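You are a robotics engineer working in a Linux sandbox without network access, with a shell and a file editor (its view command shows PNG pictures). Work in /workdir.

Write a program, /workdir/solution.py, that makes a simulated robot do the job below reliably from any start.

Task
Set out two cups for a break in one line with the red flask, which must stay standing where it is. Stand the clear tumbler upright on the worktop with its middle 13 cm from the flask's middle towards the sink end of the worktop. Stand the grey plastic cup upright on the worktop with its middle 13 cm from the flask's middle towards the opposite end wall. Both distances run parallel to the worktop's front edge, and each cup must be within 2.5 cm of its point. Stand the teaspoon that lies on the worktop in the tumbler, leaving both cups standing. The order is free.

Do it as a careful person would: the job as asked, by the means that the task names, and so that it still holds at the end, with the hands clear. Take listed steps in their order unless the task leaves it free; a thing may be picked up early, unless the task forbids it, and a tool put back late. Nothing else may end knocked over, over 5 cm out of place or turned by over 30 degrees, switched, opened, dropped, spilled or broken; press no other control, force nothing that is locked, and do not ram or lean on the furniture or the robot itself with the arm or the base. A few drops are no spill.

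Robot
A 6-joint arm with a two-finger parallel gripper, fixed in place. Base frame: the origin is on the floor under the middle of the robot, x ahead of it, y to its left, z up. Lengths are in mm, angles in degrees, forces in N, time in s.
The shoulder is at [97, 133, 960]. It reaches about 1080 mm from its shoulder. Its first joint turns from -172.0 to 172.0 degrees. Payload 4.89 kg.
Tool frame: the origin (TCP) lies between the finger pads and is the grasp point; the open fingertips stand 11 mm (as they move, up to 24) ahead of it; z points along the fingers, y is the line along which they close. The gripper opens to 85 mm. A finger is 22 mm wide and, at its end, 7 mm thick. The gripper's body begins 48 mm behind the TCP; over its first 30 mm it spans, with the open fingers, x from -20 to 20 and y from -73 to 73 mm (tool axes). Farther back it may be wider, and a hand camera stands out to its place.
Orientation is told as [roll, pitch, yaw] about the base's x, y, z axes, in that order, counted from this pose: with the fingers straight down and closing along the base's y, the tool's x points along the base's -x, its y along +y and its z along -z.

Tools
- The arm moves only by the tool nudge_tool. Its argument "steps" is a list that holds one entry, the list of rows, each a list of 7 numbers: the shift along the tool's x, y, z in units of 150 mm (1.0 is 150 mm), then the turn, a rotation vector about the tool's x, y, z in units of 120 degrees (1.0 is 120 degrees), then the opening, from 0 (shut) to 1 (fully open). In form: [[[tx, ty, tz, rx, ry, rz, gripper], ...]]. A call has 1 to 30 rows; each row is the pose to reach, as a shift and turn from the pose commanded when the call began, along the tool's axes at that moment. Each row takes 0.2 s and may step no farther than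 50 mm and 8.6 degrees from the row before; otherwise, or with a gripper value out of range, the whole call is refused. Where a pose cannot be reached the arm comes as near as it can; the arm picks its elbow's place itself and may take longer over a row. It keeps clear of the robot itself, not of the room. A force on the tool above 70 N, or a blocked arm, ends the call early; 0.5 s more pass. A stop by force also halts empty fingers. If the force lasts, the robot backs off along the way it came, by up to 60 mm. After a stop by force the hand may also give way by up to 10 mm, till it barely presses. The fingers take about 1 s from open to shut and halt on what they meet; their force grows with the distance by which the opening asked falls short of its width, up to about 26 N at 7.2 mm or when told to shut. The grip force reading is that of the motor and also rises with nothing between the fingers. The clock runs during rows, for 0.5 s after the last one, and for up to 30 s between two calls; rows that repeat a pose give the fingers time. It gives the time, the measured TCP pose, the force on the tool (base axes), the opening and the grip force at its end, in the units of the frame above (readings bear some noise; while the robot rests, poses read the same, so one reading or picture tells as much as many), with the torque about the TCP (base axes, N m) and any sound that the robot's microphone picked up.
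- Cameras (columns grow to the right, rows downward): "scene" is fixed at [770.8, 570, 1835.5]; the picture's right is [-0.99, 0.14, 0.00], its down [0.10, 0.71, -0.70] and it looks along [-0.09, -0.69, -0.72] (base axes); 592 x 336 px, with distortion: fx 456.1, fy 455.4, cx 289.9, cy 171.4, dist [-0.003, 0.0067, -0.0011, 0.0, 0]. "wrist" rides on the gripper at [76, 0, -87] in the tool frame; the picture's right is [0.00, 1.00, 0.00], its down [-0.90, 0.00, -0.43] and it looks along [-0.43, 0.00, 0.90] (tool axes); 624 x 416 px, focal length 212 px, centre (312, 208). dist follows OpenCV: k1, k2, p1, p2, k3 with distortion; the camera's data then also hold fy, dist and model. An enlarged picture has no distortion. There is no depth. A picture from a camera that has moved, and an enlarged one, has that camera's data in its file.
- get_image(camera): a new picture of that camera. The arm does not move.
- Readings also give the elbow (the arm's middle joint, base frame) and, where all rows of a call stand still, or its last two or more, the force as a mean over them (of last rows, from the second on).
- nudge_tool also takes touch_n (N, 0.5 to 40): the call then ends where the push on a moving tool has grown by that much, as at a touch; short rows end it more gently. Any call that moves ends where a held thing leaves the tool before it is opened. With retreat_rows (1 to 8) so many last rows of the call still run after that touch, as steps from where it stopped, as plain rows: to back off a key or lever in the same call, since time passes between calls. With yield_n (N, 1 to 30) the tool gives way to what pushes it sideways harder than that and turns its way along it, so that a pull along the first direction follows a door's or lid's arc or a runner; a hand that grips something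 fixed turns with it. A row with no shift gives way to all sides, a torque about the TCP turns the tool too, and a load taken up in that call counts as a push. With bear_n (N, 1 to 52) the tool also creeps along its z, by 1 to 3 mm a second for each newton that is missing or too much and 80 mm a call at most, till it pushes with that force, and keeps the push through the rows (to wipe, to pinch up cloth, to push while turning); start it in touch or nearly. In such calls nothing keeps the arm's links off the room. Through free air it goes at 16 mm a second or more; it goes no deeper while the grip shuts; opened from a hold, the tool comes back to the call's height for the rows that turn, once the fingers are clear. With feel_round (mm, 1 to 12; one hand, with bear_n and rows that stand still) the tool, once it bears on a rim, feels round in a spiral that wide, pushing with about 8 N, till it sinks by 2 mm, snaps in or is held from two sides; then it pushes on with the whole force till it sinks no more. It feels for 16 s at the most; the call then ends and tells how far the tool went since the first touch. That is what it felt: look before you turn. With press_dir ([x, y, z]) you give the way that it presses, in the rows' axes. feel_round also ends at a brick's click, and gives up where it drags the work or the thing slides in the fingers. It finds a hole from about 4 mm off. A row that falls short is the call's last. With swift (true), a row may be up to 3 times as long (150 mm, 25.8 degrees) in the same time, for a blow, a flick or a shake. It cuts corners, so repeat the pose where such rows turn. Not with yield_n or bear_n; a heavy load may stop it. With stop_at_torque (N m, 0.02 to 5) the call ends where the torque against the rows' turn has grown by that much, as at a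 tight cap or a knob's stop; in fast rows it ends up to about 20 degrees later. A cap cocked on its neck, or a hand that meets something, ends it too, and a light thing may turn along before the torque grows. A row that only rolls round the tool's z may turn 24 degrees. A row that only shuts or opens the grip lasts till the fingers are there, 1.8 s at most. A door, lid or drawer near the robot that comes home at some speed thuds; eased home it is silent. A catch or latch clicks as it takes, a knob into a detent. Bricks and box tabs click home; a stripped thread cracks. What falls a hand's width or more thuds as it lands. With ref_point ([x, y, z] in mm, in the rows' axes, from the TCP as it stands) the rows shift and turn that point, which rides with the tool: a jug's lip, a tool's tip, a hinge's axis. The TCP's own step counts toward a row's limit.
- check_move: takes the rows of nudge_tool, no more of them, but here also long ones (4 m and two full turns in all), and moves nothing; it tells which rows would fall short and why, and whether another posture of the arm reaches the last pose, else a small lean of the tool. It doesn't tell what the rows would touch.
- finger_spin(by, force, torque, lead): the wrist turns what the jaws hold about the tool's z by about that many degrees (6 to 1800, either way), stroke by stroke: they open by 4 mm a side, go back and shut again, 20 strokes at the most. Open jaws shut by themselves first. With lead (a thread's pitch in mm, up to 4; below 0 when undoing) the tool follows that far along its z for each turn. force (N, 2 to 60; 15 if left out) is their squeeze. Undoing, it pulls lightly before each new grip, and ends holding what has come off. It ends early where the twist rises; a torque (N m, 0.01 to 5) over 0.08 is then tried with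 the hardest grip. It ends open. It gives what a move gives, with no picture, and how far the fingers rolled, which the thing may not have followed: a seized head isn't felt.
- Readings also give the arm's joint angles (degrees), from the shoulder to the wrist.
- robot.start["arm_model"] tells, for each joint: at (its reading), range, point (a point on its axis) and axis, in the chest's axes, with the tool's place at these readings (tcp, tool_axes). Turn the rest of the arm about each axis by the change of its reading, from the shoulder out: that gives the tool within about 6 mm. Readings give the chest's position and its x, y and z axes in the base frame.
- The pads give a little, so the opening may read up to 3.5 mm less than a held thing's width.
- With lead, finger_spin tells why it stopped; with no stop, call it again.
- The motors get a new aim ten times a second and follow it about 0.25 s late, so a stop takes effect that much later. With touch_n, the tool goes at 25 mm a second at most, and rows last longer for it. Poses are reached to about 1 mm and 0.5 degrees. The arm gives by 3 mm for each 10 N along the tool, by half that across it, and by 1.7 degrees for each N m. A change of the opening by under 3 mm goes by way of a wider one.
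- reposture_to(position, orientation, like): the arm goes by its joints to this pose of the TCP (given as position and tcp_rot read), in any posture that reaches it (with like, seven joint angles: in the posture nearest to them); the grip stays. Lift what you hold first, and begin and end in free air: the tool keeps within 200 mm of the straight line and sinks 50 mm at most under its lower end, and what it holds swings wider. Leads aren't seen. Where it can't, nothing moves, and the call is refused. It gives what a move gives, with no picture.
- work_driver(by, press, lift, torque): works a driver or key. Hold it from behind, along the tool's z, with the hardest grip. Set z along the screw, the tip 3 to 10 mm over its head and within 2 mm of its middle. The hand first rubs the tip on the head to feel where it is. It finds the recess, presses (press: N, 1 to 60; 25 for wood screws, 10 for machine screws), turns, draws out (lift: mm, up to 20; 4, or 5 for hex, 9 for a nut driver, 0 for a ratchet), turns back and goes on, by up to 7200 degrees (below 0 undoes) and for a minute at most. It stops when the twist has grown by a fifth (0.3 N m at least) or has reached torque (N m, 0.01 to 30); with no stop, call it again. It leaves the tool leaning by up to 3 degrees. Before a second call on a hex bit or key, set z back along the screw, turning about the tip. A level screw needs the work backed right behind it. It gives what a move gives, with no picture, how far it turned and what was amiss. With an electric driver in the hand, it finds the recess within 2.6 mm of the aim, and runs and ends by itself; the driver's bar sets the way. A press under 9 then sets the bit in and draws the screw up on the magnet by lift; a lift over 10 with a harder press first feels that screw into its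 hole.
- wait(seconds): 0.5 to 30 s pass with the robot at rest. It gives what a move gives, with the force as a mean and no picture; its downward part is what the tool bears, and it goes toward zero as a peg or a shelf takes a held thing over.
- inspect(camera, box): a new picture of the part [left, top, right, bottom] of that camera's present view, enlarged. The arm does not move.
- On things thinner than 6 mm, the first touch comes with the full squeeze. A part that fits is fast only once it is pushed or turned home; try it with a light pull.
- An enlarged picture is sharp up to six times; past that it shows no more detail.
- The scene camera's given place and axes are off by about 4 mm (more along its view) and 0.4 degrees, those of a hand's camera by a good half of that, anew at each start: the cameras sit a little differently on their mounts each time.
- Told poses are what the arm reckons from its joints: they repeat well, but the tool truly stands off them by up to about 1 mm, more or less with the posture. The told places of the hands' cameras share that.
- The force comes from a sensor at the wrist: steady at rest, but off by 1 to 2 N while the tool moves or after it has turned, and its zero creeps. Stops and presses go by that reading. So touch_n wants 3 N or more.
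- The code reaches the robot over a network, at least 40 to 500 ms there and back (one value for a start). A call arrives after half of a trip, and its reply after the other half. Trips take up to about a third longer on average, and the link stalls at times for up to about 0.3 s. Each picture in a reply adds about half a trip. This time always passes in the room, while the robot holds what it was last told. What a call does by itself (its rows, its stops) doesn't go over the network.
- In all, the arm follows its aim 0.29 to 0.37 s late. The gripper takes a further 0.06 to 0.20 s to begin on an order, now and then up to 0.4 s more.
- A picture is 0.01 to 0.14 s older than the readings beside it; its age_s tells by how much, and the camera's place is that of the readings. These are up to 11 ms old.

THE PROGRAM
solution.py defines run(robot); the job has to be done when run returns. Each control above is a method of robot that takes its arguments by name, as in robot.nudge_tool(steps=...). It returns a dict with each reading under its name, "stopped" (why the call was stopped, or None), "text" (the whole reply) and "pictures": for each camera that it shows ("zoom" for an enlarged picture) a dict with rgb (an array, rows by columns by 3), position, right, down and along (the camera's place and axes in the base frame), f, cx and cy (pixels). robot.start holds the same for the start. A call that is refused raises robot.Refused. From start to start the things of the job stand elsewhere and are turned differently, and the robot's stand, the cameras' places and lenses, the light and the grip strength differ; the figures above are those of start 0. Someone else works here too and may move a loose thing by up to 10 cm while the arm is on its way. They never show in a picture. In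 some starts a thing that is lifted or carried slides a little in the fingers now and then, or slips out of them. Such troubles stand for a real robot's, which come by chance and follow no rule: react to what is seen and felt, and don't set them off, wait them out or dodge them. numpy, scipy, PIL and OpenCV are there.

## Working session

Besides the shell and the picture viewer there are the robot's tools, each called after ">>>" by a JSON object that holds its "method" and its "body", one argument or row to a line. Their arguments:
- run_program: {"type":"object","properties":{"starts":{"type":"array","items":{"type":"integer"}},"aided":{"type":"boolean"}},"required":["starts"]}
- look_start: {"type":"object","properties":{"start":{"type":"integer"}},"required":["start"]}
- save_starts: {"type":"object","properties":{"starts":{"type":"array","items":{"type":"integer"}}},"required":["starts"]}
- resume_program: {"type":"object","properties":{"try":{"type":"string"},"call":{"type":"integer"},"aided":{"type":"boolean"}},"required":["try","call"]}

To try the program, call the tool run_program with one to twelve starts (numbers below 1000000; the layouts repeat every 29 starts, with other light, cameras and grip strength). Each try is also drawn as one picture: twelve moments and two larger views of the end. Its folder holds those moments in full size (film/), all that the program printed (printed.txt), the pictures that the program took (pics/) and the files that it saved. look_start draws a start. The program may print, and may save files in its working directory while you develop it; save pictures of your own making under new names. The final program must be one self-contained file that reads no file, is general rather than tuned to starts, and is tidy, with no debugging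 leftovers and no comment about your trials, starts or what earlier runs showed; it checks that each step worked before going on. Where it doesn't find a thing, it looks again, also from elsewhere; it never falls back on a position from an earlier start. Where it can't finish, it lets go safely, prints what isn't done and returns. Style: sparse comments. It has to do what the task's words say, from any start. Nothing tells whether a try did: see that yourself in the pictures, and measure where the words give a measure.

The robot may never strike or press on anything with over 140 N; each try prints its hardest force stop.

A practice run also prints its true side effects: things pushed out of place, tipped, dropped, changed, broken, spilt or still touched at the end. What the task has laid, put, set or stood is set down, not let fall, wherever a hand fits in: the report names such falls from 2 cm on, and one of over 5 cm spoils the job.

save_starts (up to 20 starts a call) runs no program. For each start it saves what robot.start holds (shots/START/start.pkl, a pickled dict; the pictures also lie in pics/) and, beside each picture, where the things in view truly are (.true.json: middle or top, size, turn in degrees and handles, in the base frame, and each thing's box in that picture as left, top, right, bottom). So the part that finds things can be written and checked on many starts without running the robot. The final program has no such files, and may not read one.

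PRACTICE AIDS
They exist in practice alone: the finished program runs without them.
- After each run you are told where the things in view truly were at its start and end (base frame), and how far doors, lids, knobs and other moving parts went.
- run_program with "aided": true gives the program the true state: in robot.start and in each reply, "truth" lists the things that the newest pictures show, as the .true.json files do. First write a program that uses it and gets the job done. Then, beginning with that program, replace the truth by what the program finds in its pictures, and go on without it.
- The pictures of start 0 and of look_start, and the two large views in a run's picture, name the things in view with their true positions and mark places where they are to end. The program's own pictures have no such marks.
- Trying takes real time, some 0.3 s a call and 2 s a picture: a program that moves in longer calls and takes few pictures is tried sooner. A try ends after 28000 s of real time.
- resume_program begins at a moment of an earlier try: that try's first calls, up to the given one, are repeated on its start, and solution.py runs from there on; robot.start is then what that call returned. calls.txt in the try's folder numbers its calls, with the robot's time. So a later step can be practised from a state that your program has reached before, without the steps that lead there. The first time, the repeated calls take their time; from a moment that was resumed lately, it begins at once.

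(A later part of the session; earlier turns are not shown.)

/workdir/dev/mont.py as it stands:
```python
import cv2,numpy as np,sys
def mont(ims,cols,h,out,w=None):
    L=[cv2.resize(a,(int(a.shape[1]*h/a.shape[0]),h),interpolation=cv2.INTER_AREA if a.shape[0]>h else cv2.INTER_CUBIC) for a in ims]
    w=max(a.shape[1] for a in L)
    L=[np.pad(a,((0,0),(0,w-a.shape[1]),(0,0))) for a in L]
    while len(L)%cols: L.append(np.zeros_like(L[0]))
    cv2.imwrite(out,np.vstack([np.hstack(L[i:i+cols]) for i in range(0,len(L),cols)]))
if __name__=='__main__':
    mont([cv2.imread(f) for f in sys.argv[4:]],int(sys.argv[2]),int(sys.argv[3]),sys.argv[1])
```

>>> {"method": "run_program", "body": {
  "starts": [118,119,120,121,122,123,124,125,126,127,128,137]
}}

```text
start 118: the program ran to its end; ended at 200 s after 74 calls; force stops 0; side effects: none; picture: runs/018_start118/film.png
truly, at the start (base frame, mm): tumbler middle [996.0, -128.0, 896.0], turned -14.0 degrees; right worktop top [508.0, -748.0, 850.0], turned -135.0 degrees; plastic cup middle [594.0, -537.0, 900.0], turned -130.0 degrees; teaspoon middle [717.0, -269.0, 857.0], turned -150.0 degrees; glass top [996.0, -128.0, 862.0], turned -14.0 degrees; vacuum flask middle [803.0, -637.0, 976.0], turned -135.0 degrees
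truly, at the end (base frame, mm): tumbler middle [893.0, -548.0, 896.0], turned -62.0 degrees; right worktop top [508.0, -748.0, 850.0], turned -135.0 degrees; plastic cup middle [711.0, -730.0, 900.0], turned -101.0 degrees; teaspoon middle [904.0, -555.0, 917.0], turned 143.0 degrees; vacuum flask middle [803.0, -637.0, 976.0], turned -135.0 degrees; flask cup middle [803.0, -637.0, 1082.0], turned -135.0 degrees
Setback: the fingers did not close on the tumbler
Both cups are set out, with the teaspoon in the tumbler.

start 119: the program ran to its end; ended at 196 s after 84 calls; force stops 0; side effects: none; picture: runs/018_start119/film.png
truly, at the start (base frame, mm): tumbler middle [729.0, -230.0, 896.0], turned 66.0 degrees; right worktop top [402.0, -783.0, 850.0], turned -135.0 degrees; plastic cup middle [215.0, -520.0, 900.0], turned -122.0 degrees; teaspoon middle [613.0, -153.0, 857.0], turned 82.0 degrees; glass top [729.0, -230.0, 862.0], turned 66.0 degrees; vacuum flask middle [535.0, -430.0, 976.0], turned -135.0 degrees; flask cup middle [535.0, -430.0, 1082.0], turned -135.0 degrees
truly, at the end (base frame, mm): tumbler middle [629.0, -339.0, 896.0], turned 19.0 degrees; right worktop top [402.0, -783.0, 850.0], turned -135.0 degrees; plastic cup middle [443.0, -523.0, 900.0], turned -128.0 degrees; teaspoon middle [640.0, -346.0, 917.0], turned 143.0 degrees; glass top [629.0, -339.0, 862.0], turned 19.0 degrees; vacuum flask middle [535.0, -430.0, 976.0], turned -135.0 degrees; flask cup middle [535.0, -430.0, 1082.0], turned -135.0 degrees
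Setback: the held thing slipped out of the fingers
Setback: the held thing slipped out of the fingers
Both cups are set out, with the teaspoon in the tumbler.

start 120: the program ran to its end; ended at 155 s after 63 calls; force stops 0; side effects: none; picture: runs/018_start120/film.png
truly, at the start (base frame, mm): tumbler middle [747.0, -240.0, 896.0], turned 105.0 degrees; right worktop top [437.0, -748.0, 850.0], turned -135.0 degrees; plastic cup middle [488.0, -540.0, 900.0], turned 149.0 degrees; teaspoon middle [591.0, -191.0, 857.0], turned -142.0 degrees; vacuum flask middle [845.0, -360.0, 976.0], turned -135.0 degrees; flask cup middle [845.0, -360.0, 1082.0], turned -135.0 degrees
truly, at the end (base frame, mm): tumbler middle [939.0, -270.0, 896.0], turned 71.0 degrees; right worktop top [437.0, -748.0, 850.0], turned -135.0 degrees; plastic cup middle [754.0, -456.0, 900.0], turned -150.0 degrees; teaspoon middle [949.0, -278.0, 917.0], turned 145.0 degrees; vacuum flask middle [845.0, -360.0, 976.0], turned -135.0 degrees; flask cup middle [845.0, -360.0, 1082.0], turned -135.0 degrees
Both cups are set out, with the teaspoon in the tumbler.

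start 121: the program ran to its end; ended at 187 s after 74 calls; force stops 0; side effects: none; picture: runs/018_start121/film.png
truly, at the start (base frame, mm): tumbler middle [827.0, 57.0, 896.0], turned 85.0 degrees; right worktop top [472.0, -713.0, 850.0], turned -135.0 degrees; plastic cup middle [557.0, -594.0, 900.0], turned -10.0 degrees; teaspoon middle [554.0, -266.0, 857.0], turned 12.0 degrees; glass top [827.0, 57.0, 862.0], turned 85.0 degrees; vacuum flask middle [859.0, -634.0, 976.0], turned -135.0 degrees; dish rack middle [272.0, -775.0, 913.0], turned -135.0 degrees
truly, at the end (base frame, mm): tumbler middle [957.0, -545.0, 896.0], turned 32.0 degrees; right worktop top [472.0, -713.0, 850.0], turned -135.0 degrees; plastic cup middle [771.0, -730.0, 900.0], turned 27.0 degrees; teaspoon middle [965.0, -555.0, 917.0], turned 137.0 degrees; glass top [957.0, -545.0, 862.0], turned 32.0 degrees; vacuum flask middle [859.0, -634.0, 976.0], turned -135.0 degrees; flask cup middle [859.0, -634.0, 1082.0], turned -135.0 degrees
Setback: the tumbler is not where it was seen
Both cups are set out, with the teaspoon in the tumbler.

start 122: the program ran to its end; ended at 160 s after 59 calls; force stops 0; side effects: none; picture: runs/018_start122/film.png
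truly, at the start (base frame, mm): tumbler middle [677.0, 5.0, 896.0], turned -77.0 degrees; right worktop top [366.0, -536.0, 850.0], turned -135.0 degrees; plastic cup middle [561.0, -227.0, 900.0], turned 160.0 degrees; teaspoon middle [491.0, -81.0, 857.0], turned -91.0 degrees; vacuum flask middle [750.0, -384.0, 976.0], turned -135.0 degrees; flask cup middle [750.0, -384.0, 1082.0], turned -135.0 degrees
truly, at the end (base frame, mm): tumbler middle [844.0, -292.0, 896.0], turned -64.0 degrees; right worktop top [366.0, -536.0, 850.0], turned -135.0 degrees; plastic cup middle [660.0, -476.0, 900.0], turned -160.0 degrees; teaspoon middle [854.0, -300.0, 917.0], turned 142.0 degrees; vacuum flask middle [750.0, -384.0, 976.0], turned -135.0 degrees; flask cup middle [750.0, -384.0, 1082.0], turned -135.0 degrees
Both cups are set out, with the teaspoon in the tumbler.

start 123: the program ran to its end; ended at 131 s after 57 calls; force stops 0; side effects: none; picture: runs/018_start123/film.png
truly, at the start (base frame, mm): tumbler middle [757.0, -127.0, 896.0], turned 127.0 degrees; right worktop top [402.0, -783.0, 850.0], turned -135.0 degrees; plastic cup middle [530.0, -230.0, 900.0], turned 120.0 degrees; teaspoon middle [647.0, -286.0, 857.0], turned 175.0 degrees; glass top [757.0, -127.0, 862.0], turned 127.0 degrees; vacuum flask middle [828.0, -303.0, 976.0], turned -135.0 degrees; flask cup middle [828.0, -303.0, 1082.0], turned -135.0 degrees
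truly, at the end (base frame, mm): tumbler middle [926.0, -214.0, 896.0], turned 76.0 degrees; right worktop top [402.0, -783.0, 850.0], turned -135.0 degrees; plastic cup middle [742.0, -396.0, 900.0], turned 160.0 degrees; teaspoon middle [937.0, -220.0, 917.0], turned 145.0 degrees; vacuum flask middle [828.0, -303.0, 976.0], turned -135.0 degrees; flask cup middle [828.0, -303.0, 1082.0], turned -135.0 degrees
Both cups are set out, with the teaspoon in the tumbler.

start 124: the program ran to its end; ended at 164 s after 69 calls; force stops 0; side effects: none; picture: runs/018_start124/film.png
truly, at the start (base frame, mm): tumbler middle [876.0, -264.0, 896.0], turned -76.0 degrees; right worktop top [437.0, -748.0, 850.0], turned -135.0 degrees; plastic cup middle [388.0, -490.0, 900.0], turned -55.0 degrees; teaspoon middle [601.0, -269.0, 857.0], turned 86.0 degrees; glass top [876.0, -264.0, 862.0], turned -76.0 degrees; vacuum flask middle [559.0, -546.0, 976.0], turned -135.0 degrees; flask cup middle [559.0, -546.0, 1082.0], turned -135.0 degrees; dish rack middle [238.0, -809.0, 913.0], turned -135.0 degrees
truly, at the end (base frame, mm): tumbler middle [651.0, -457.0, 896.0], turned -164.0 degrees; right worktop top [437.0, -748.0, 850.0], turned -135.0 degrees; plastic cup middle [468.0, -639.0, 900.0], turned 30.0 degrees; teaspoon middle [660.0, -466.0, 917.0], turned 130.0 degrees; vacuum flask middle [559.0, -546.0, 976.0], turned -135.0 degrees; flask cup middle [559.0, -546.0, 1082.0], turned -135.0 degrees
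truly, parts that move: right top drawer slides from 0 (shut) to 400 (open) mm: 0 at the start, 0 to 0 on the way, 0 at the end
Setback: the held thing slipped out of the fingers
Both cups are set out, with the teaspoon in the tumbler.

start 125: the program ran to its end; ended at 151 s after 62 calls; force stops 0; side effects: none; picture: runs/018_start125/film.png
truly, at the start (base frame, mm): tumbler middle [903.0, -35.0, 896.0], turned -35.0 degrees; plastic cup middle [612.0, -364.0, 900.0], turned 25.0 degrees; teaspoon middle [685.0, -74.0, 857.0], turned -38.0 degrees; glass top [903.0, -35.0, 862.0], turned -35.0 degrees; vacuum flask middle [761.0, -331.0, 976.0], turned -135.0 degrees
truly, at the end (base frame, mm): tumbler middle [855.0, -240.0, 896.0], turned -30.0 degrees; right worktop top [472.0, -713.0, 850.0], turned -135.0 degrees; plastic cup middle [671.0, -423.0, 900.0], turned 65.0 degrees; teaspoon middle [867.0, -247.0, 917.0], turned 144.0 degrees; vacuum flask middle [761.0, -331.0, 976.0], turned -135.0 degrees; flask cup middle [761.0, -331.0, 1082.0], turned -135.0 degrees
Both cups are set out, with the teaspoon in the tumbler.

start 126: the program ran to its end; ended at 140 s after 59 calls; force stops 0; side effects: none; picture: runs/018_start126/film.png
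truly, at the start (base frame, mm): tumbler middle [721.0, -140.0, 896.0], turned -8.0 degrees; plastic cup middle [443.0, -474.0, 900.0], turned -31.0 degrees; teaspoon middle [561.0, -399.0, 857.0], turned 15.0 degrees; vacuum flask middle [794.0, -456.0, 976.0], turned -135.0 degrees; flask cup middle [794.0, -456.0, 1082.0], turned -135.0 degrees
truly, at the end (base frame, mm): tumbler middle [890.0, -364.0, 896.0], turned -57.0 degrees; right worktop top [437.0, -748.0, 850.0], turned -135.0 degrees; plastic cup middle [703.0, -548.0, 900.0], turned 32.0 degrees; teaspoon middle [902.0, -370.0, 917.0], turned 141.0 degrees; vacuum flask middle [794.0, -456.0, 976.0], turned -135.0 degrees; flask cup middle [794.0, -456.0, 1082.0], turned -135.0 degrees
Both cups are set out, with the teaspoon in the tumbler.

start 127: the program ran to its end; ended at 192 s after 73 calls; force stops 0; side effects: none; picture: runs/018_start127/film.png
truly, at the start (base frame, mm): tumbler middle [884.0, -177.0, 896.0], turned 12.0 degrees; plastic cup middle [519.0, -393.0, 900.0], turned -145.0 degrees; teaspoon middle [602.0, -216.0, 857.0], turned -148.0 degrees; glass top [884.0, -177.0, 862.0], turned 12.0 degrees; vacuum flask middle [670.0, -461.0, 976.0], turned -135.0 degrees; flask cup middle [670.0, -461.0, 1082.0], turned -135.0 degrees
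truly, at the end (base frame, mm): tumbler middle [762.0, -371.0, 896.0], turned -52.0 degrees; right worktop top [437.0, -748.0, 850.0], turned -135.0 degrees; plastic cup middle [578.0, -554.0, 900.0], turned -79.0 degrees; teaspoon middle [773.0, -378.0, 917.0], turned 143.0 degrees; vacuum flask middle [670.0, -461.0, 976.0], turned -135.0 degrees; flask cup middle [670.0, -461.0, 1082.0], turned -135.0 degrees
Setback: the held thing slipped out of the fingers
Both cups are set out, with the teaspoon in the tumbler.

start 128: the program ran to its end; ended at 197 s after 79 calls; force stops 0; side effects: none; picture: runs/018_start128/film.png
truly, at the start (base frame, mm): tumbler middle [673.0, -224.0, 896.0], turned -158.0 degrees; right worktop top [402.0, -783.0, 850.0], turned -135.0 degrees; plastic cup middle [466.0, -398.0, 900.0], turned -54.0 degrees; teaspoon middle [588.0, -416.0, 857.0], turned -130.0 degrees; glass top [673.0, -224.0, 862.0], turned -158.0 degrees; vacuum flask middle [668.0, -440.0, 976.0], turned -135.0 degrees; flask cup middle [668.0, -440.0, 1082.0], turned -135.0 degrees
truly, at the end (base frame, mm): tumbler middle [761.0, -348.0, 896.0], turned -133.0 degrees; right worktop top [402.0, -783.0, 850.0], turned -135.0 degrees; plastic cup middle [578.0, -534.0, 900.0], turned -83.0 degrees; teaspoon middle [772.0, -355.0, 917.0], turned 150.0 degrees; vacuum flask middle [668.0, -440.0, 976.0], turned -135.0 degrees; flask cup middle [668.0, -440.0, 1082.0], turned -135.0 degrees
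Both cups are set out, with the teaspoon in the tumbler.

start 137: the program ran to its end; ended at 150 s after 59 calls; force stops 0; side effects: none; picture: runs/018_start137/film.png
truly, at the start (base frame, mm): tumbler middle [672.0, -74.0, 896.0], turned 96.0 degrees; right worktop top [402.0, -783.0, 850.0], turned -135.0 degrees; plastic cup middle [533.0, -489.0, 900.0], turned 116.0 degrees; teaspoon middle [679.0, -307.0, 857.0], turned -31.0 degrees; vacuum flask middle [833.0, -486.0, 976.0], turned -135.0 degrees
truly, at the end (base frame, mm): tumbler middle [926.0, -398.0, 896.0], turned 43.0 degrees; right worktop top [402.0, -783.0, 850.0], turned -135.0 degrees; plastic cup middle [742.0, -578.0, 900.0], turned 165.0 degrees; teaspoon middle [936.0, -405.0, 917.0], turned 132.0 degrees; glass top [926.0, -398.0, 862.0], turned 43.0 degrees; vacuum flask middle [833.0, -486.0, 976.0], turned -135.0 degrees; flask cup middle [833.0, -486.0, 1082.0], turned -135.0 degrees
Both cups are set out, with the teaspoon in the tumbler.
```

```bash
cd /workdir && python - <<'E'
import numpy as np
R={118:((893,-548),(711,-730),(904,-555,917),(803,-637)),
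119:((629,-339),(443,-523),(640,-346,917),(535,-430)),
120:((939,-270),(754,-456),(949,-278,917),(845,-360)),
121:((957,-545),(771,-730),(965,-555,917),(859,-634)),
122:((844,-292),(660,-476),(854,-300,917),(750,-384)),
123:((926,-214),(742,-396),(937,-220,917),(828,-303)),
124:((651,-457),(468,-639),(660,-466,917),(559,-546)),
125:((855,-240),(671,-423),(867,-247,917),(761,-331)),
126:((890,-364),(703,-548),(902,-370,917),(794,-456)),
127:((762,-371),(578,-554),(773,-378,917),(670,-461)),
128:((761,-348),(578,-534),(772,-355,917),(668,-440)),
137:((926,-398),(742,-578),(936,-405,917),(833,-486))}
u=130*np.array([1,1])/2**.5
for k,(t,c,s,f) in R.items():
    t,c,s,f=map(np.array,(t,c,s,f)); print(k,'tumbler %.1f cup %.1f spoon off %.1f'%(np.linalg.norm(t-f-u),np.linalg.norm(c-f+u),np.linalg.norm(s[:2]-t)))
E
for s in 118 119 124 127; do echo == $s; cat runs/018_start$s/printed.txt; done; head -40 runs/018_start118/calls.txt | cut -c1-220
```

```text
118 tumbler 3.5 cup 1.1 spoon off 13.0
119 tumbler 2.3 cup 1.1 spoon off 13.0
120 tumbler 2.8 cup 4.2 spoon off 12.8
121 tumbler 6.7 cup 5.7 spoon off 12.8
122 tumbler 2.1 cup 1.9 spoon off 12.8
123 tumbler 6.7 cup 6.0 spoon off 12.5
124 tumbler 2.9 cup 1.4 spoon off 12.7
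125 tumbler 2.3 cup 1.9 spoon off 13.9
126 tumbler 4.1 cup 0.9 spoon off 13.4
127 tumbler 1.9 cup 1.1 spoon off 13.0
128 tumbler 1.1 cup 2.8 spoon off 13.0
137 tumbler 4.1 cup 0.9 spoon off 12.2
== 118
Setback: the fingers did not close on the tumbler
Both cups are set out, with the teaspoon in the tumbler.
== 119
Setback: the held thing slipped out of the fingers
Setback: the held thing slipped out of the fingers
Both cups are set out, with the teaspoon in the tumbler.
== 124
Setback: the held thing slipped out of the fingers
Both cups are set out, with the teaspoon in the tumbler.
== 127
Setback: the held thing slipped out of the fingers
Both cups are set out, with the teaspoon in the tumbler.
1 4.0 s nudge_tool
2 4.4 s get_image
3 10.5 s nudge_tool
4 10.8 s get_image
5 18.0 s nudge_tool
6 18.4 s get_image
7 26.6 s nudge_tool
8 27.0 s get_image
9 33.6 s nudge_tool
10 34.0 s get_image
11 36.7 s nudge_tool
12 37.0 s get_image
13 39.7 s nudge_tool
14 43.2 s nudge_tool
15 45.2 s nudge_tool
16 47.2 s nudge_tool
17 49.5 s nudge_tool
18 52.7 s nudge_tool
19 56.6 s nudge_tool
20 56.9 s get_image
21 63.9 s nudge_tool
22 64.2 s get_image
23 66.8 s nudge_tool
24 67.3 s get_image
25 69.3 s nudge_tool
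26 73.0 s nudge_tool
27 75.0 s nudge_tool
28 77.1 s nudge_tool
29 81.0 s nudge_tool
30 83.3 s nudge_tool
31 86.4 s nudge_tool
32 88.4 s nudge_tool
33 90.8 s nudge_tool
34 95.6 s nudge_tool
35 96.0 s get_image
36 101.7 s nudge_tool
37 102.0 s get_image
38 109.3 s nudge_tool
39 109.7 s get_image
40 112.3 s nudge_tool
```

View /workdir/runs/018_start118/film.png

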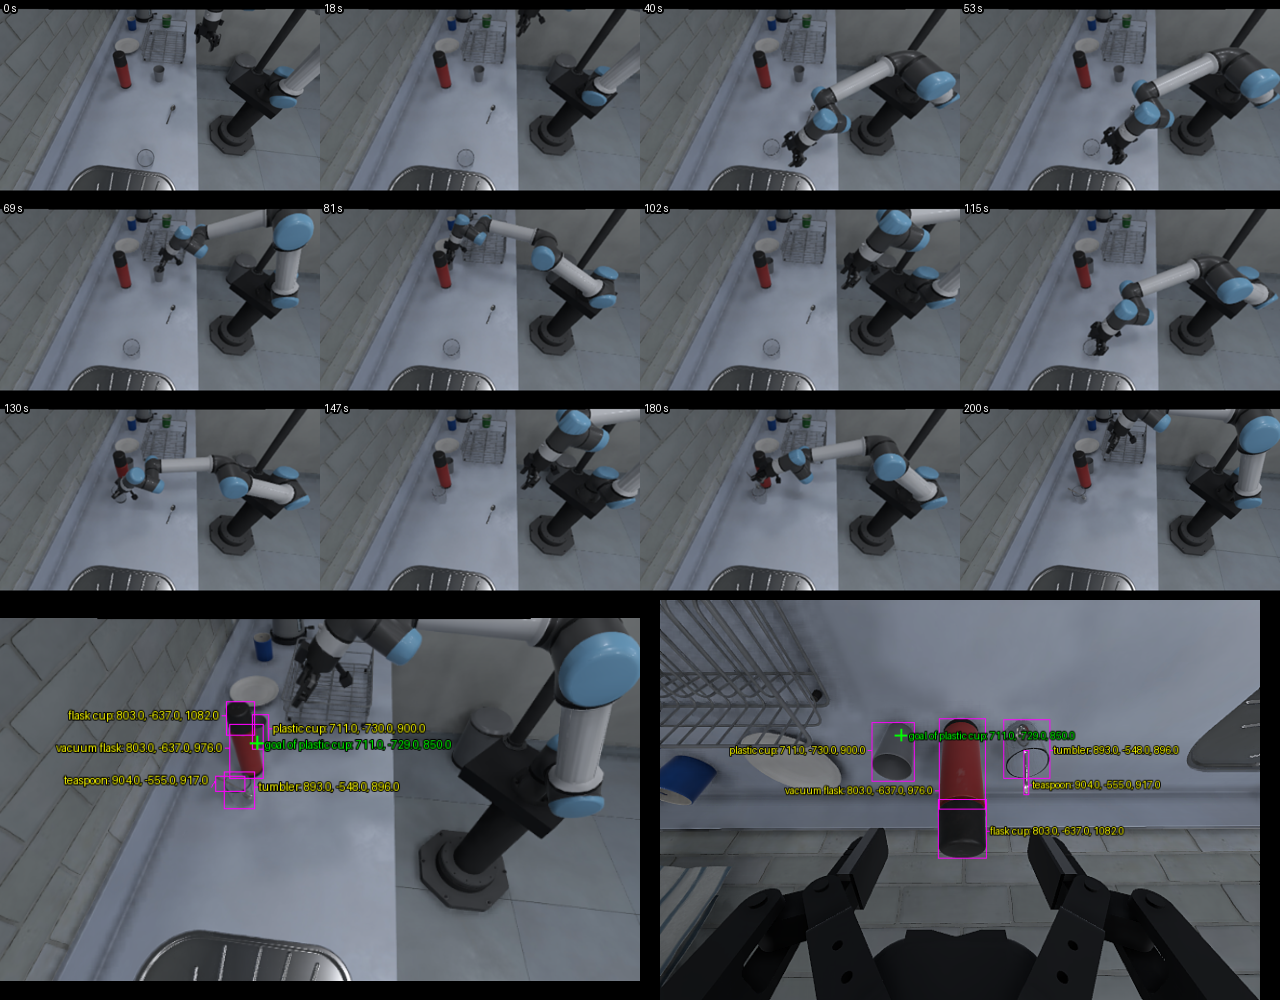

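View /workdir/runs/018_start119/film.png

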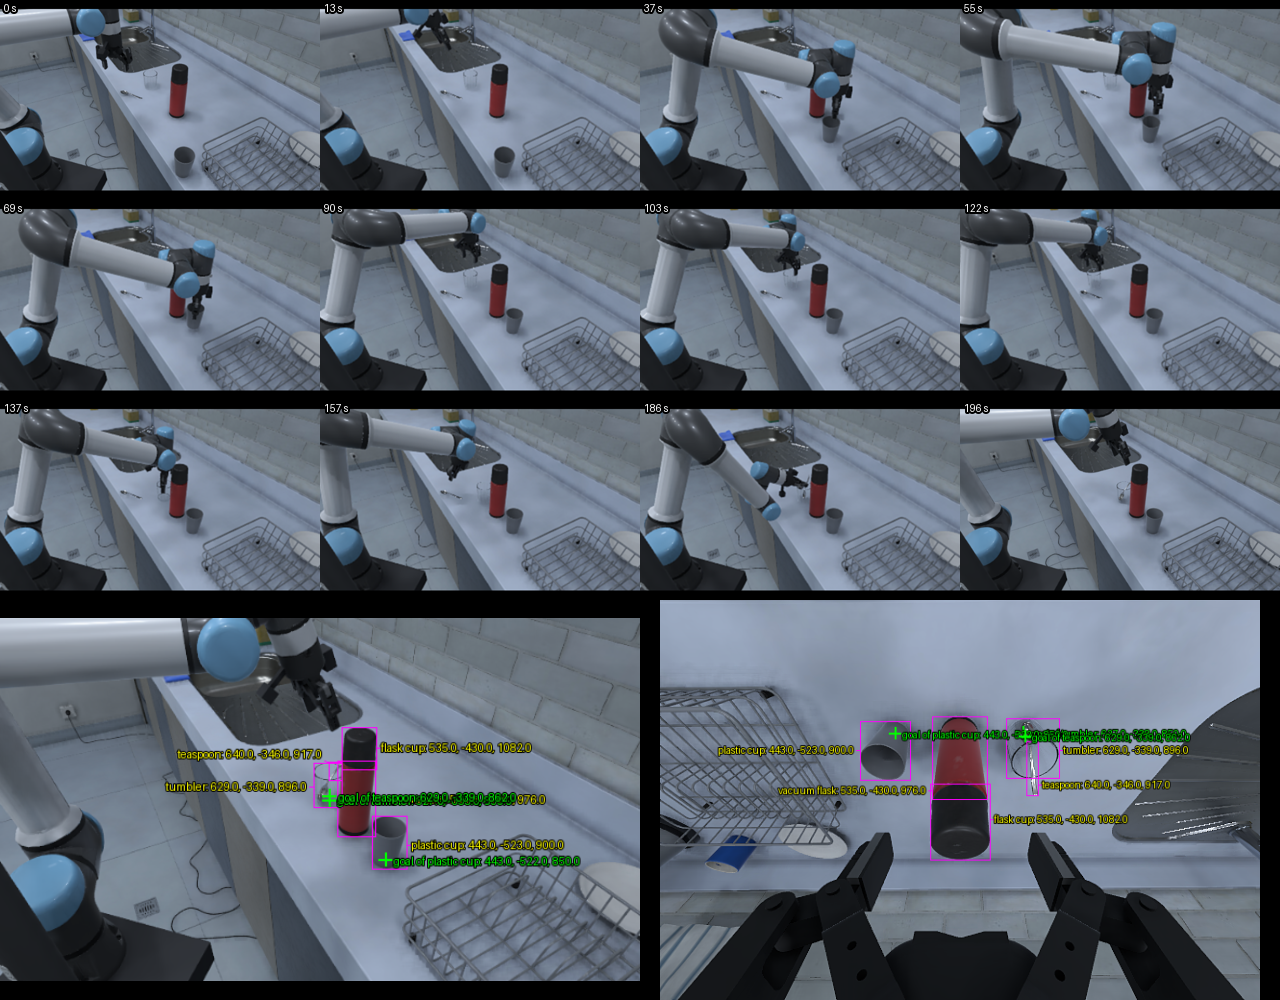

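```bash
cd /workdir && cat dev/pics2.py; ls runs/018_start118/pics | head -20; python dev/pics2.py 018_start118 3 9
```

```text
import sys,glob,cv2
from mont import mont
fs=sorted(glob.glob(f'runs/{sys.argv[1]}/pics/*.png')); out=[]
for f in fs[int(sys.argv[2]):int(sys.argv[3])]:
    im=cv2.imread(f); cv2.putText(im,f.split('/')[-1],(5,400),0,.8,(0,255,255),2); out.append(im)
mont(out,4,300,'dev/a.png')
000_scene.json
000_scene.png
000_wrist.json
000_wrist.png
002_wrist.json
002_wrist.png
005_wrist.json
005_wrist.png
008_wrist.json
008_wrist.png
011_wrist.json
011_wrist.png
014_wrist.json
014_wrist.png
016_wrist.json
016_wrist.png
027_wrist.json
027_wrist.png
030_wrist.json
030_wrist.png
```

View /workdir/dev/a.png

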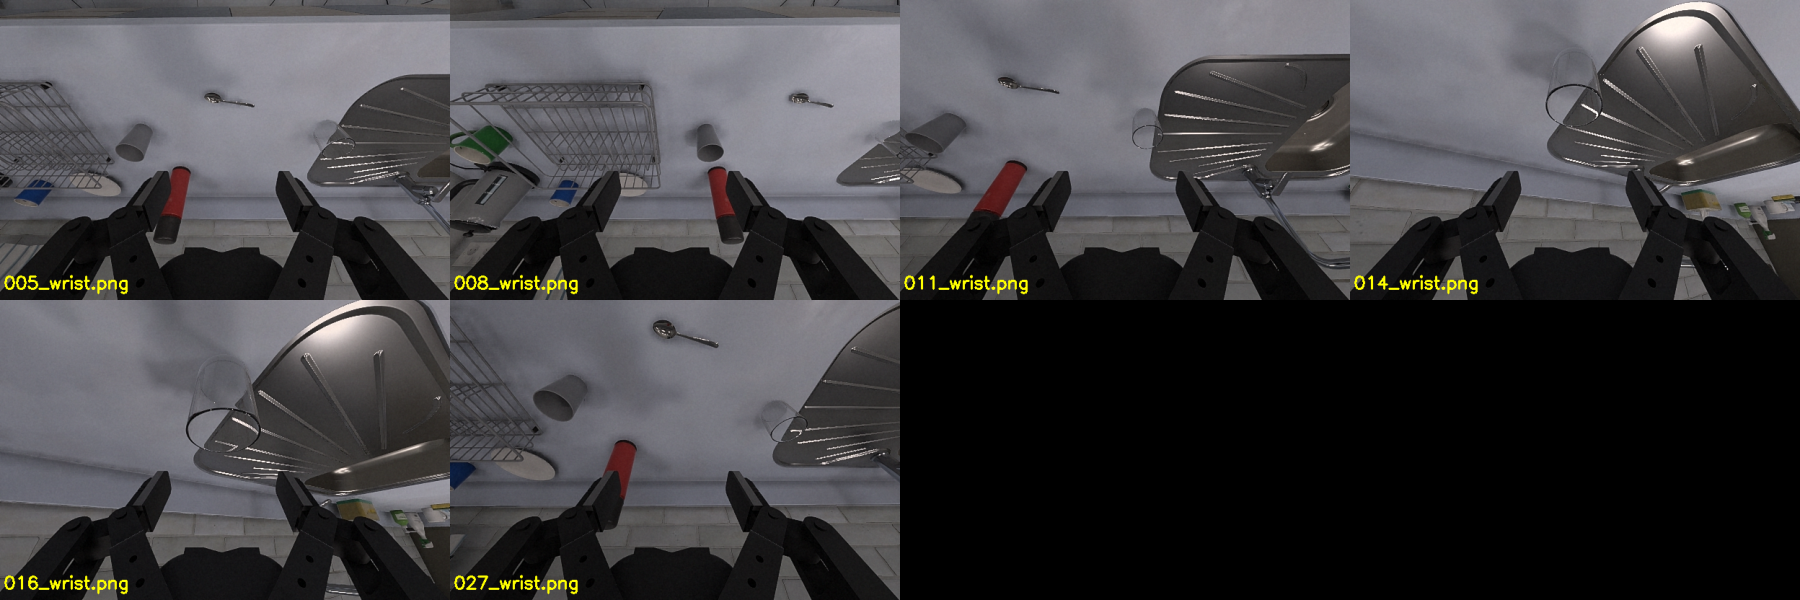

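>>> {"method": "run_program", "body": {
  "starts": [129,130,131,132,133,134,135,136,138,139,140,141]
}}

```text
start 129: the program ran to its end; ended at 158 s after 61 calls; force stops 0; side effects: none; picture: runs/019_start129/film.png
truly, at the start (base frame, mm): tumbler middle [845.0, -71.0, 896.0], turned 94.0 degrees; right worktop top [472.0, -713.0, 850.0], turned -135.0 degrees; plastic cup middle [545.0, -236.0, 900.0], turned 11.0 degrees; teaspoon middle [699.0, -76.0, 857.0], turned -48.0 degrees; glass top [845.0, -71.0, 862.0], turned 94.0 degrees; vacuum flask middle [696.0, -328.0, 976.0], turned -135.0 degrees; flask cup middle [696.0, -328.0, 1082.0], turned -135.0 degrees
truly, at the end (base frame, mm): tumbler middle [792.0, -237.0, 896.0], turned 111.0 degrees; right worktop top [472.0, -713.0, 850.0], turned -135.0 degrees; plastic cup middle [607.0, -421.0, 900.0], turned 53.0 degrees; teaspoon middle [800.0, -247.0, 917.0], turned 136.0 degrees; vacuum flask middle [696.0, -328.0, 976.0], turned -135.0 degrees; flask cup middle [696.0, -328.0, 1082.0], turned -135.0 degrees
Both cups are set out, with the teaspoon in the tumbler.

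start 130: the program ran to its end; ended at 143 s after 60 calls; force stops 0; side effects: none; picture: runs/019_start130/film.png
truly, at the start (base frame, mm): tumbler middle [898.0, -218.0, 896.0], turned 99.0 degrees; right worktop top [437.0, -748.0, 850.0], turned -135.0 degrees; plastic cup middle [678.0, -389.0, 900.0], turned -63.0 degrees; teaspoon middle [602.0, -233.0, 857.0], turned 99.0 degrees; vacuum flask middle [816.0, -502.0, 976.0], turned -135.0 degrees; dish rack middle [318.0, -729.0, 913.0], turned -135.0 degrees
truly, at the end (base frame, mm): tumbler middle [909.0, -415.0, 896.0], turned 47.0 degrees; plastic cup middle [722.0, -597.0, 900.0], turned -32.0 degrees; teaspoon middle [916.0, -426.0, 917.0], turned 132.0 degrees; vacuum flask middle [816.0, -502.0, 976.0], turned -135.0 degrees; flask cup middle [816.0, -502.0, 1082.0], turned -135.0 degrees
Both cups are set out, with the teaspoon in the tumbler.

start 131: the program ran to its end; ended at 256 s after 106 calls; force stops 0; side effects: none; picture: runs/019_start131/film.png
truly, at the start (base frame, mm): tumbler middle [698.0, -51.0, 896.0], turned 59.0 degrees; right worktop top [437.0, -748.0, 850.0], turned -135.0 degrees; plastic cup middle [638.0, -462.0, 900.0], turned -70.0 degrees; teaspoon middle [723.0, -243.0, 857.0], turned 28.0 degrees; glass top [698.0, -51.0, 862.0], turned 59.0 degrees; vacuum flask middle [896.0, -460.0, 976.0], turned -135.0 degrees; dish rack middle [331.0, -716.0, 913.0], turned -135.0 degrees
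truly, at the end (base frame, mm): tumbler middle [988.0, -369.0, 896.0], turned 10.0 degrees; plastic cup middle [809.0, -551.0, 900.0], turned -38.0 degrees; teaspoon middle [997.0, -378.0, 917.0], turned 137.0 degrees; vacuum flask middle [896.0, -460.0, 976.0], turned -135.0 degrees; flask cup middle [896.0, -460.0, 1082.0], turned -135.0 degrees
Setback: the held thing slipped out of the fingers
Setback: the fingers did not close on the tumbler
Setback: the held thing slipped out of the fingers
Both cups are set out, with the teaspoon in the tumbler.

start 132: the program ran to its end; ended at 152 s after 60 calls; force stops 0; side effects: none; picture: runs/019_start132/film.png
truly, at the start (base frame, mm): tumbler middle [822.0, -44.0, 896.0], turned -94.0 degrees; right worktop top [437.0, -748.0, 850.0], turned -135.0 degrees; plastic cup middle [451.0, -550.0, 900.0], turned 171.0 degrees; teaspoon middle [480.0, -387.0, 857.0], turned 147.0 degrees; glass top [822.0, -44.0, 862.0], turned -94.0 degrees; vacuum flask middle [770.0, -367.0, 976.0], turned -135.0 degrees; flask cup middle [770.0, -367.0, 1082.0], turned -135.0 degrees
truly, at the end (base frame, mm): tumbler middle [866.0, -276.0, 896.0], turned -79.0 degrees; right worktop top [437.0, -748.0, 850.0], turned -135.0 degrees; plastic cup middle [680.0, -460.0, 900.0], turned 151.0 degrees; teaspoon middle [876.0, -284.0, 918.0], turned 144.0 degrees; vacuum flask middle [770.0, -367.0, 976.0], turned -135.0 degrees; flask cup middle [770.0, -367.0, 1082.0], turned -135.0 degrees
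Both cups are set out, with the teaspoon in the tumbler.

start 133: the program ran to its end; ended at 143 s after 64 calls; force stops 0; side effects: none; picture: runs/019_start133/film.png
truly, at the start (base frame, mm): tumbler middle [844.0, -73.0, 896.0], turned 50.0 degrees; right worktop top [472.0, -783.0, 850.0], turned -135.0 degrees; plastic cup middle [481.0, -513.0, 900.0], turned 148.0 degrees; teaspoon middle [605.0, -376.0, 857.0], turned 102.0 degrees; glass top [844.0, -73.0, 862.0], turned 50.0 degrees; vacuum flask middle [900.0, -298.0, 976.0], turned -135.0 degrees; flask cup middle [900.0, -298.0, 1082.0], turned -135.0 degrees
truly, at the end (base frame, mm): tumbler middle [997.0, -210.0, 896.0], turned -6.0 degrees; right worktop top [472.0, -783.0, 850.0], turned -135.0 degrees; plastic cup middle [813.0, -394.0, 900.0], turned -136.0 degrees; teaspoon middle [1008.0, -218.0, 917.0], turned 140.0 degrees; vacuum flask middle [900.0, -298.0, 976.0], turned -135.0 degrees; flask cup middle [900.0, -298.0, 1082.0], turned -135.0 degrees
Both cups are set out, with the teaspoon in the tumbler.

start 134: the program ran to its end; ended at 136 s after 56 calls; force stops 0; side effects: none; picture: runs/019_start134/film.png
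truly, at the start (base frame, mm): tumbler middle [787.0, -235.0, 896.0], turned 74.0 degrees; right worktop top [366.0, -748.0, 850.0], turned -135.0 degrees; plastic cup middle [414.0, -388.0, 900.0], turned -79.0 degrees; teaspoon middle [571.0, -153.0, 857.0], turned 172.0 degrees; glass top [787.0, -235.0, 862.0], turned 74.0 degrees; vacuum flask middle [572.0, -380.0, 976.0], turned -135.0 degrees; dish rack middle [243.0, -733.0, 913.0], turned -135.0 degrees; flask cup middle [572.0, -380.0, 1082.0], turned -135.0 degrees
truly, at the end (base frame, mm): tumbler middle [663.0, -291.0, 896.0], turned 75.0 degrees; right worktop top [366.0, -748.0, 850.0], turned -135.0 degrees; plastic cup middle [479.0, -474.0, 900.0], turned -97.0 degrees; teaspoon middle [672.0, -299.0, 918.0], turned 143.0 degrees; vacuum flask middle [572.0, -380.0, 976.0], turned -135.0 degrees; flask cup middle [572.0, -380.0, 1082.0], turned -135.0 degrees
Both cups are set out, with the teaspoon in the tumbler.

start 135: the program ran to its end; ended at 152 s after 57 calls; force stops 0; side effects: none; picture: runs/019_start135/film.png
truly, at the start (base frame, mm): tumbler middle [864.0, -88.0, 896.0], turned 110.0 degrees; right worktop top [472.0, -713.0, 850.0], turned -135.0 degrees; plastic cup middle [750.0, -303.0, 900.0], turned -138.0 degrees; teaspoon middle [610.0, -154.0, 857.0], turned -64.0 degrees; glass top [864.0, -88.0, 862.0], turned 110.0 degrees; vacuum flask middle [851.0, -339.0, 976.0], turned -135.0 degrees
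truly, at the end (base frame, mm): tumbler middle [944.0, -250.0, 896.0], turned 52.0 degrees; right worktop top [472.0, -713.0, 850.0], turned -135.0 degrees; plastic cup middle [763.0, -431.0, 900.0], turned -114.0 degrees; teaspoon middle [953.0, -260.0, 918.0], turned 135.0 degrees; vacuum flask middle [851.0, -339.0, 976.0], turned -135.0 degrees; flask cup middle [851.0, -339.0, 1082.0], turned -135.0 degrees
Both cups are set out, with the teaspoon in the tumbler.

start 136: the program ran to its end; ended at 180 s after 79 calls; force stops 0; side effects: none; picture: runs/019_start136/film.png
truly, at the start (base frame, mm): tumbler middle [723.0, -46.0, 896.0], turned -77.0 degrees; right worktop top [437.0, -748.0, 850.0], turned -135.0 degrees; plastic cup middle [577.0, -375.0, 900.0], turned -151.0 degrees; teaspoon middle [656.0, -318.0, 857.0], turned 150.0 degrees; vacuum flask middle [878.0, -345.0, 976.0], turned -135.0 degrees; flask cup middle [878.0, -345.0, 1082.0], turned -135.0 degrees
truly, at the end (base frame, mm): tumbler middle [975.0, -258.0, 896.0], turned -136.0 degrees; plastic cup middle [789.0, -440.0, 900.0], turned -103.0 degrees; teaspoon middle [984.0, -267.0, 918.0], turned 130.0 degrees; vacuum flask middle [878.0, -345.0, 976.0], turned -135.0 degrees; flask cup middle [878.0, -345.0, 1082.0], turned -135.0 degrees
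Setback: the fingers did not close on the spoon's handle
Both cups are set out, with the teaspoon in the tumbler.

start 138: the program ran to its end; ended at 166 s after 58 calls; force stops 0; side effects: none; picture: runs/019_start138/film.png
truly, at the start (base frame, mm): tumbler middle [449.0, -167.0, 896.0], turned 123.0 degrees; plastic cup middle [307.0, -564.0, 900.0], turned -170.0 degrees; teaspoon middle [363.0, -324.0, 857.0], turned -155.0 degrees; glass top [449.0, -167.0, 862.0], turned 123.0 degrees; vacuum flask middle [682.0, -528.0, 976.0], turned -135.0 degrees; flask cup middle [682.0, -528.0, 1082.0], turned -135.0 degrees
truly, at the end (base frame, mm): tumbler middle [777.0, -437.0, 896.0], turned 83.0 degrees; plastic cup middle [593.0, -621.0, 900.0], turned 180.0 degrees; teaspoon middle [785.0, -447.0, 917.0], turned 135.0 degrees; glass top [777.0, -437.0, 862.0], turned 83.0 degrees; vacuum flask middle [682.0, -528.0, 976.0], turned -135.0 degrees; flask cup middle [682.0, -528.0, 1082.0], turned -135.0 degrees
Both cups are set out, with the teaspoon in the tumbler.

start 139: the program ran to its end; ended at 203 s after 73 calls; force stops 0; side effects: none; picture: runs/019_start139/film.png
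truly, at the start (base frame, mm): tumbler middle [782.0, -232.0, 896.0], turned -17.0 degrees; right worktop top [402.0, -783.0, 850.0], turned -135.0 degrees; plastic cup middle [586.0, -527.0, 900.0], turned -57.0 degrees; teaspoon middle [627.0, -122.0, 857.0], turned -91.0 degrees; vacuum flask middle [815.0, -544.0, 976.0], turned -135.0 degrees; flask cup middle [815.0, -544.0, 1082.0], turned -135.0 degrees
truly, at the end (base frame, mm): tumbler middle [911.0, -455.0, 896.0], turned -55.0 degrees; right worktop top [402.0, -783.0, 850.0], turned -135.0 degrees; plastic cup middle [725.0, -639.0, 900.0], turned -14.0 degrees; teaspoon middle [922.0, -462.0, 917.0], turned 150.0 degrees; vacuum flask middle [815.0, -544.0, 976.0], turned -135.0 degrees; flask cup middle [815.0, -544.0, 1082.0], turned -135.0 degrees
Both cups are set out, with the teaspoon in the tumbler.

start 140: the program ran to its end; ended at 129 s after 54 calls; force stops 0; side effects: none; picture: runs/019_start140/film.png
truly, at the start (base frame, mm): tumbler middle [828.0, -139.0, 896.0], turned 50.0 degrees; right worktop top [437.0, -748.0, 850.0], turned -135.0 degrees; plastic cup middle [424.0, -345.0, 900.0], turned -100.0 degrees; teaspoon middle [591.0, -184.0, 857.0], turned -141.0 degrees; vacuum flask middle [645.0, -332.0, 976.0], turned -135.0 degrees
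truly, at the end (base frame, mm): tumbler middle [740.0, -242.0, 896.0], turned 90.0 degrees; right worktop top [437.0, -748.0, 850.0], turned -135.0 degrees; plastic cup middle [554.0, -427.0, 900.0], turned -125.0 degrees; teaspoon middle [746.0, -253.0, 917.0], turned 117.0 degrees; vacuum flask middle [645.0, -332.0, 976.0], turned -135.0 degrees; flask cup middle [645.0, -332.0, 1082.0], turned -135.0 degrees
Both cups are set out, with the teaspoon in the tumbler.

start 141: the program ran to its end; ended at 164 s after 61 calls; force stops 0; side effects: none; picture: runs/019_start141/film.png
truly, at the start (base frame, mm): tumbler middle [757.0, -243.0, 896.0], turned 34.0 degrees; right worktop top [437.0, -748.0, 850.0], turned -135.0 degrees; plastic cup middle [506.0, -397.0, 900.0], turned 118.0 degrees; teaspoon middle [464.0, -279.0, 857.0], turned 62.0 degrees; vacuum flask middle [844.0, -325.0, 976.0], turned -135.0 degrees; flask cup middle [844.0, -325.0, 1082.0], turned -135.0 degrees
truly, at the end (base frame, mm): tumbler middle [939.0, -235.0, 896.0], turned -9.0 degrees; right worktop top [437.0, -748.0, 850.0], turned -135.0 degrees; plastic cup middle [757.0, -419.0, 900.0], turned 172.0 degrees; teaspoon middle [949.0, -243.0, 918.0], turned 139.0 degrees; glass top [939.0, -235.0, 862.0], turned -9.0 degrees; vacuum flask middle [844.0, -325.0, 976.0], turned -135.0 degrees; flask cup middle [844.0, -325.0, 1082.0], turned -135.0 degrees
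Both cups are set out, with the teaspoon in the tumbler.
```

```bash
cd /workdir && python - <<'E'
import numpy as np
R={129:((792,-237),(607,-421),(800,-247),(696,-328)),
130:((909,-415),(722,-597),(916,-426),(816,-502)),
131:((988,-369),(809,-551),(997,-378),(896,-460)),
132:((866,-276),(680,-460),(876,-284),(770,-367)),
133:((997,-210),(813,-394),(1008,-218),(900,-298)),
134:((663,-291),(479,-474),(672,-299),(572,-380)),
135:((944,-250),(763,-431),(953,-260),(851,-339)),
136:((975,-258),(789,-440),(984,-267),(878,-345)),
138:((777,-437),(593,-621),(785,-447),(682,-528)),
139:((911,-455),(725,-639),(922,-462),(815,-544)),
140:((740,-242),(554,-427),(746,-253),(645,-332)),
141:((939,-235),(757,-419),(949,-243),(844,-325))}
u=130*np.array([1,1])/2**.5
for k,(t,c,s,f) in R.items():
    t,c,s,f=map(np.array,(t,c,s,f)); print(k,'tumbler %.1f cup %.1f spoon off %.1f'%(np.linalg.norm(t-f-u),np.linalg.norm(c-f+u),np.linalg.norm(s[:2]-t)))
E
ls runs/019_start136/pics/*.png | wc -l; python dev/pics2.py 019_start136 8 24; cmp solution.py dev/old/solution_v3.py && echo same; grep -nE "open\(|pickle|truth|imwrite|print\(" solution.py; grep -n "#" solution.py; python -m pyflakes solution.py 2>&1 | head
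```

```text
129 tumbler 4.2 cup 3.1 spoon off 12.8
130 tumbler 5.0 cup 3.7 spoon off 13.0
131 tumbler 0.9 cup 5.0 spoon off 12.7
132 tumbler 4.2 cup 2.2 spoon off 12.8
133 tumbler 6.4 cup 6.4 spoon off 13.6
134 tumbler 3.1 cup 2.3 spoon off 12.0
135 tumbler 3.1 cup 3.9 spoon off 13.5
136 tumbler 7.1 cup 4.2 spoon off 12.7
138 tumbler 3.2 cup 3.1 spoon off 12.8
139 tumbler 5.0 cup 3.6 spoon off 13.0
140 tumbler 3.6 cup 3.2 spoon off 12.5
141 tumbler 3.6 cup 5.3 spoon off 12.8
24
same
1140:                print(f"Setback: {trouble}")
1148:    print("Not done: " + "; ".join(undone) if undone else "Both cups are set out, with the teaspoon in the tumbler.")
554:        # The rack is only roughly known, so it makes a pose costly but never rules it out.
971:        # A thing that has slid in the fingers meets the worktop early or late, so the touch decides.
python3.13: No module named pyflakes
```

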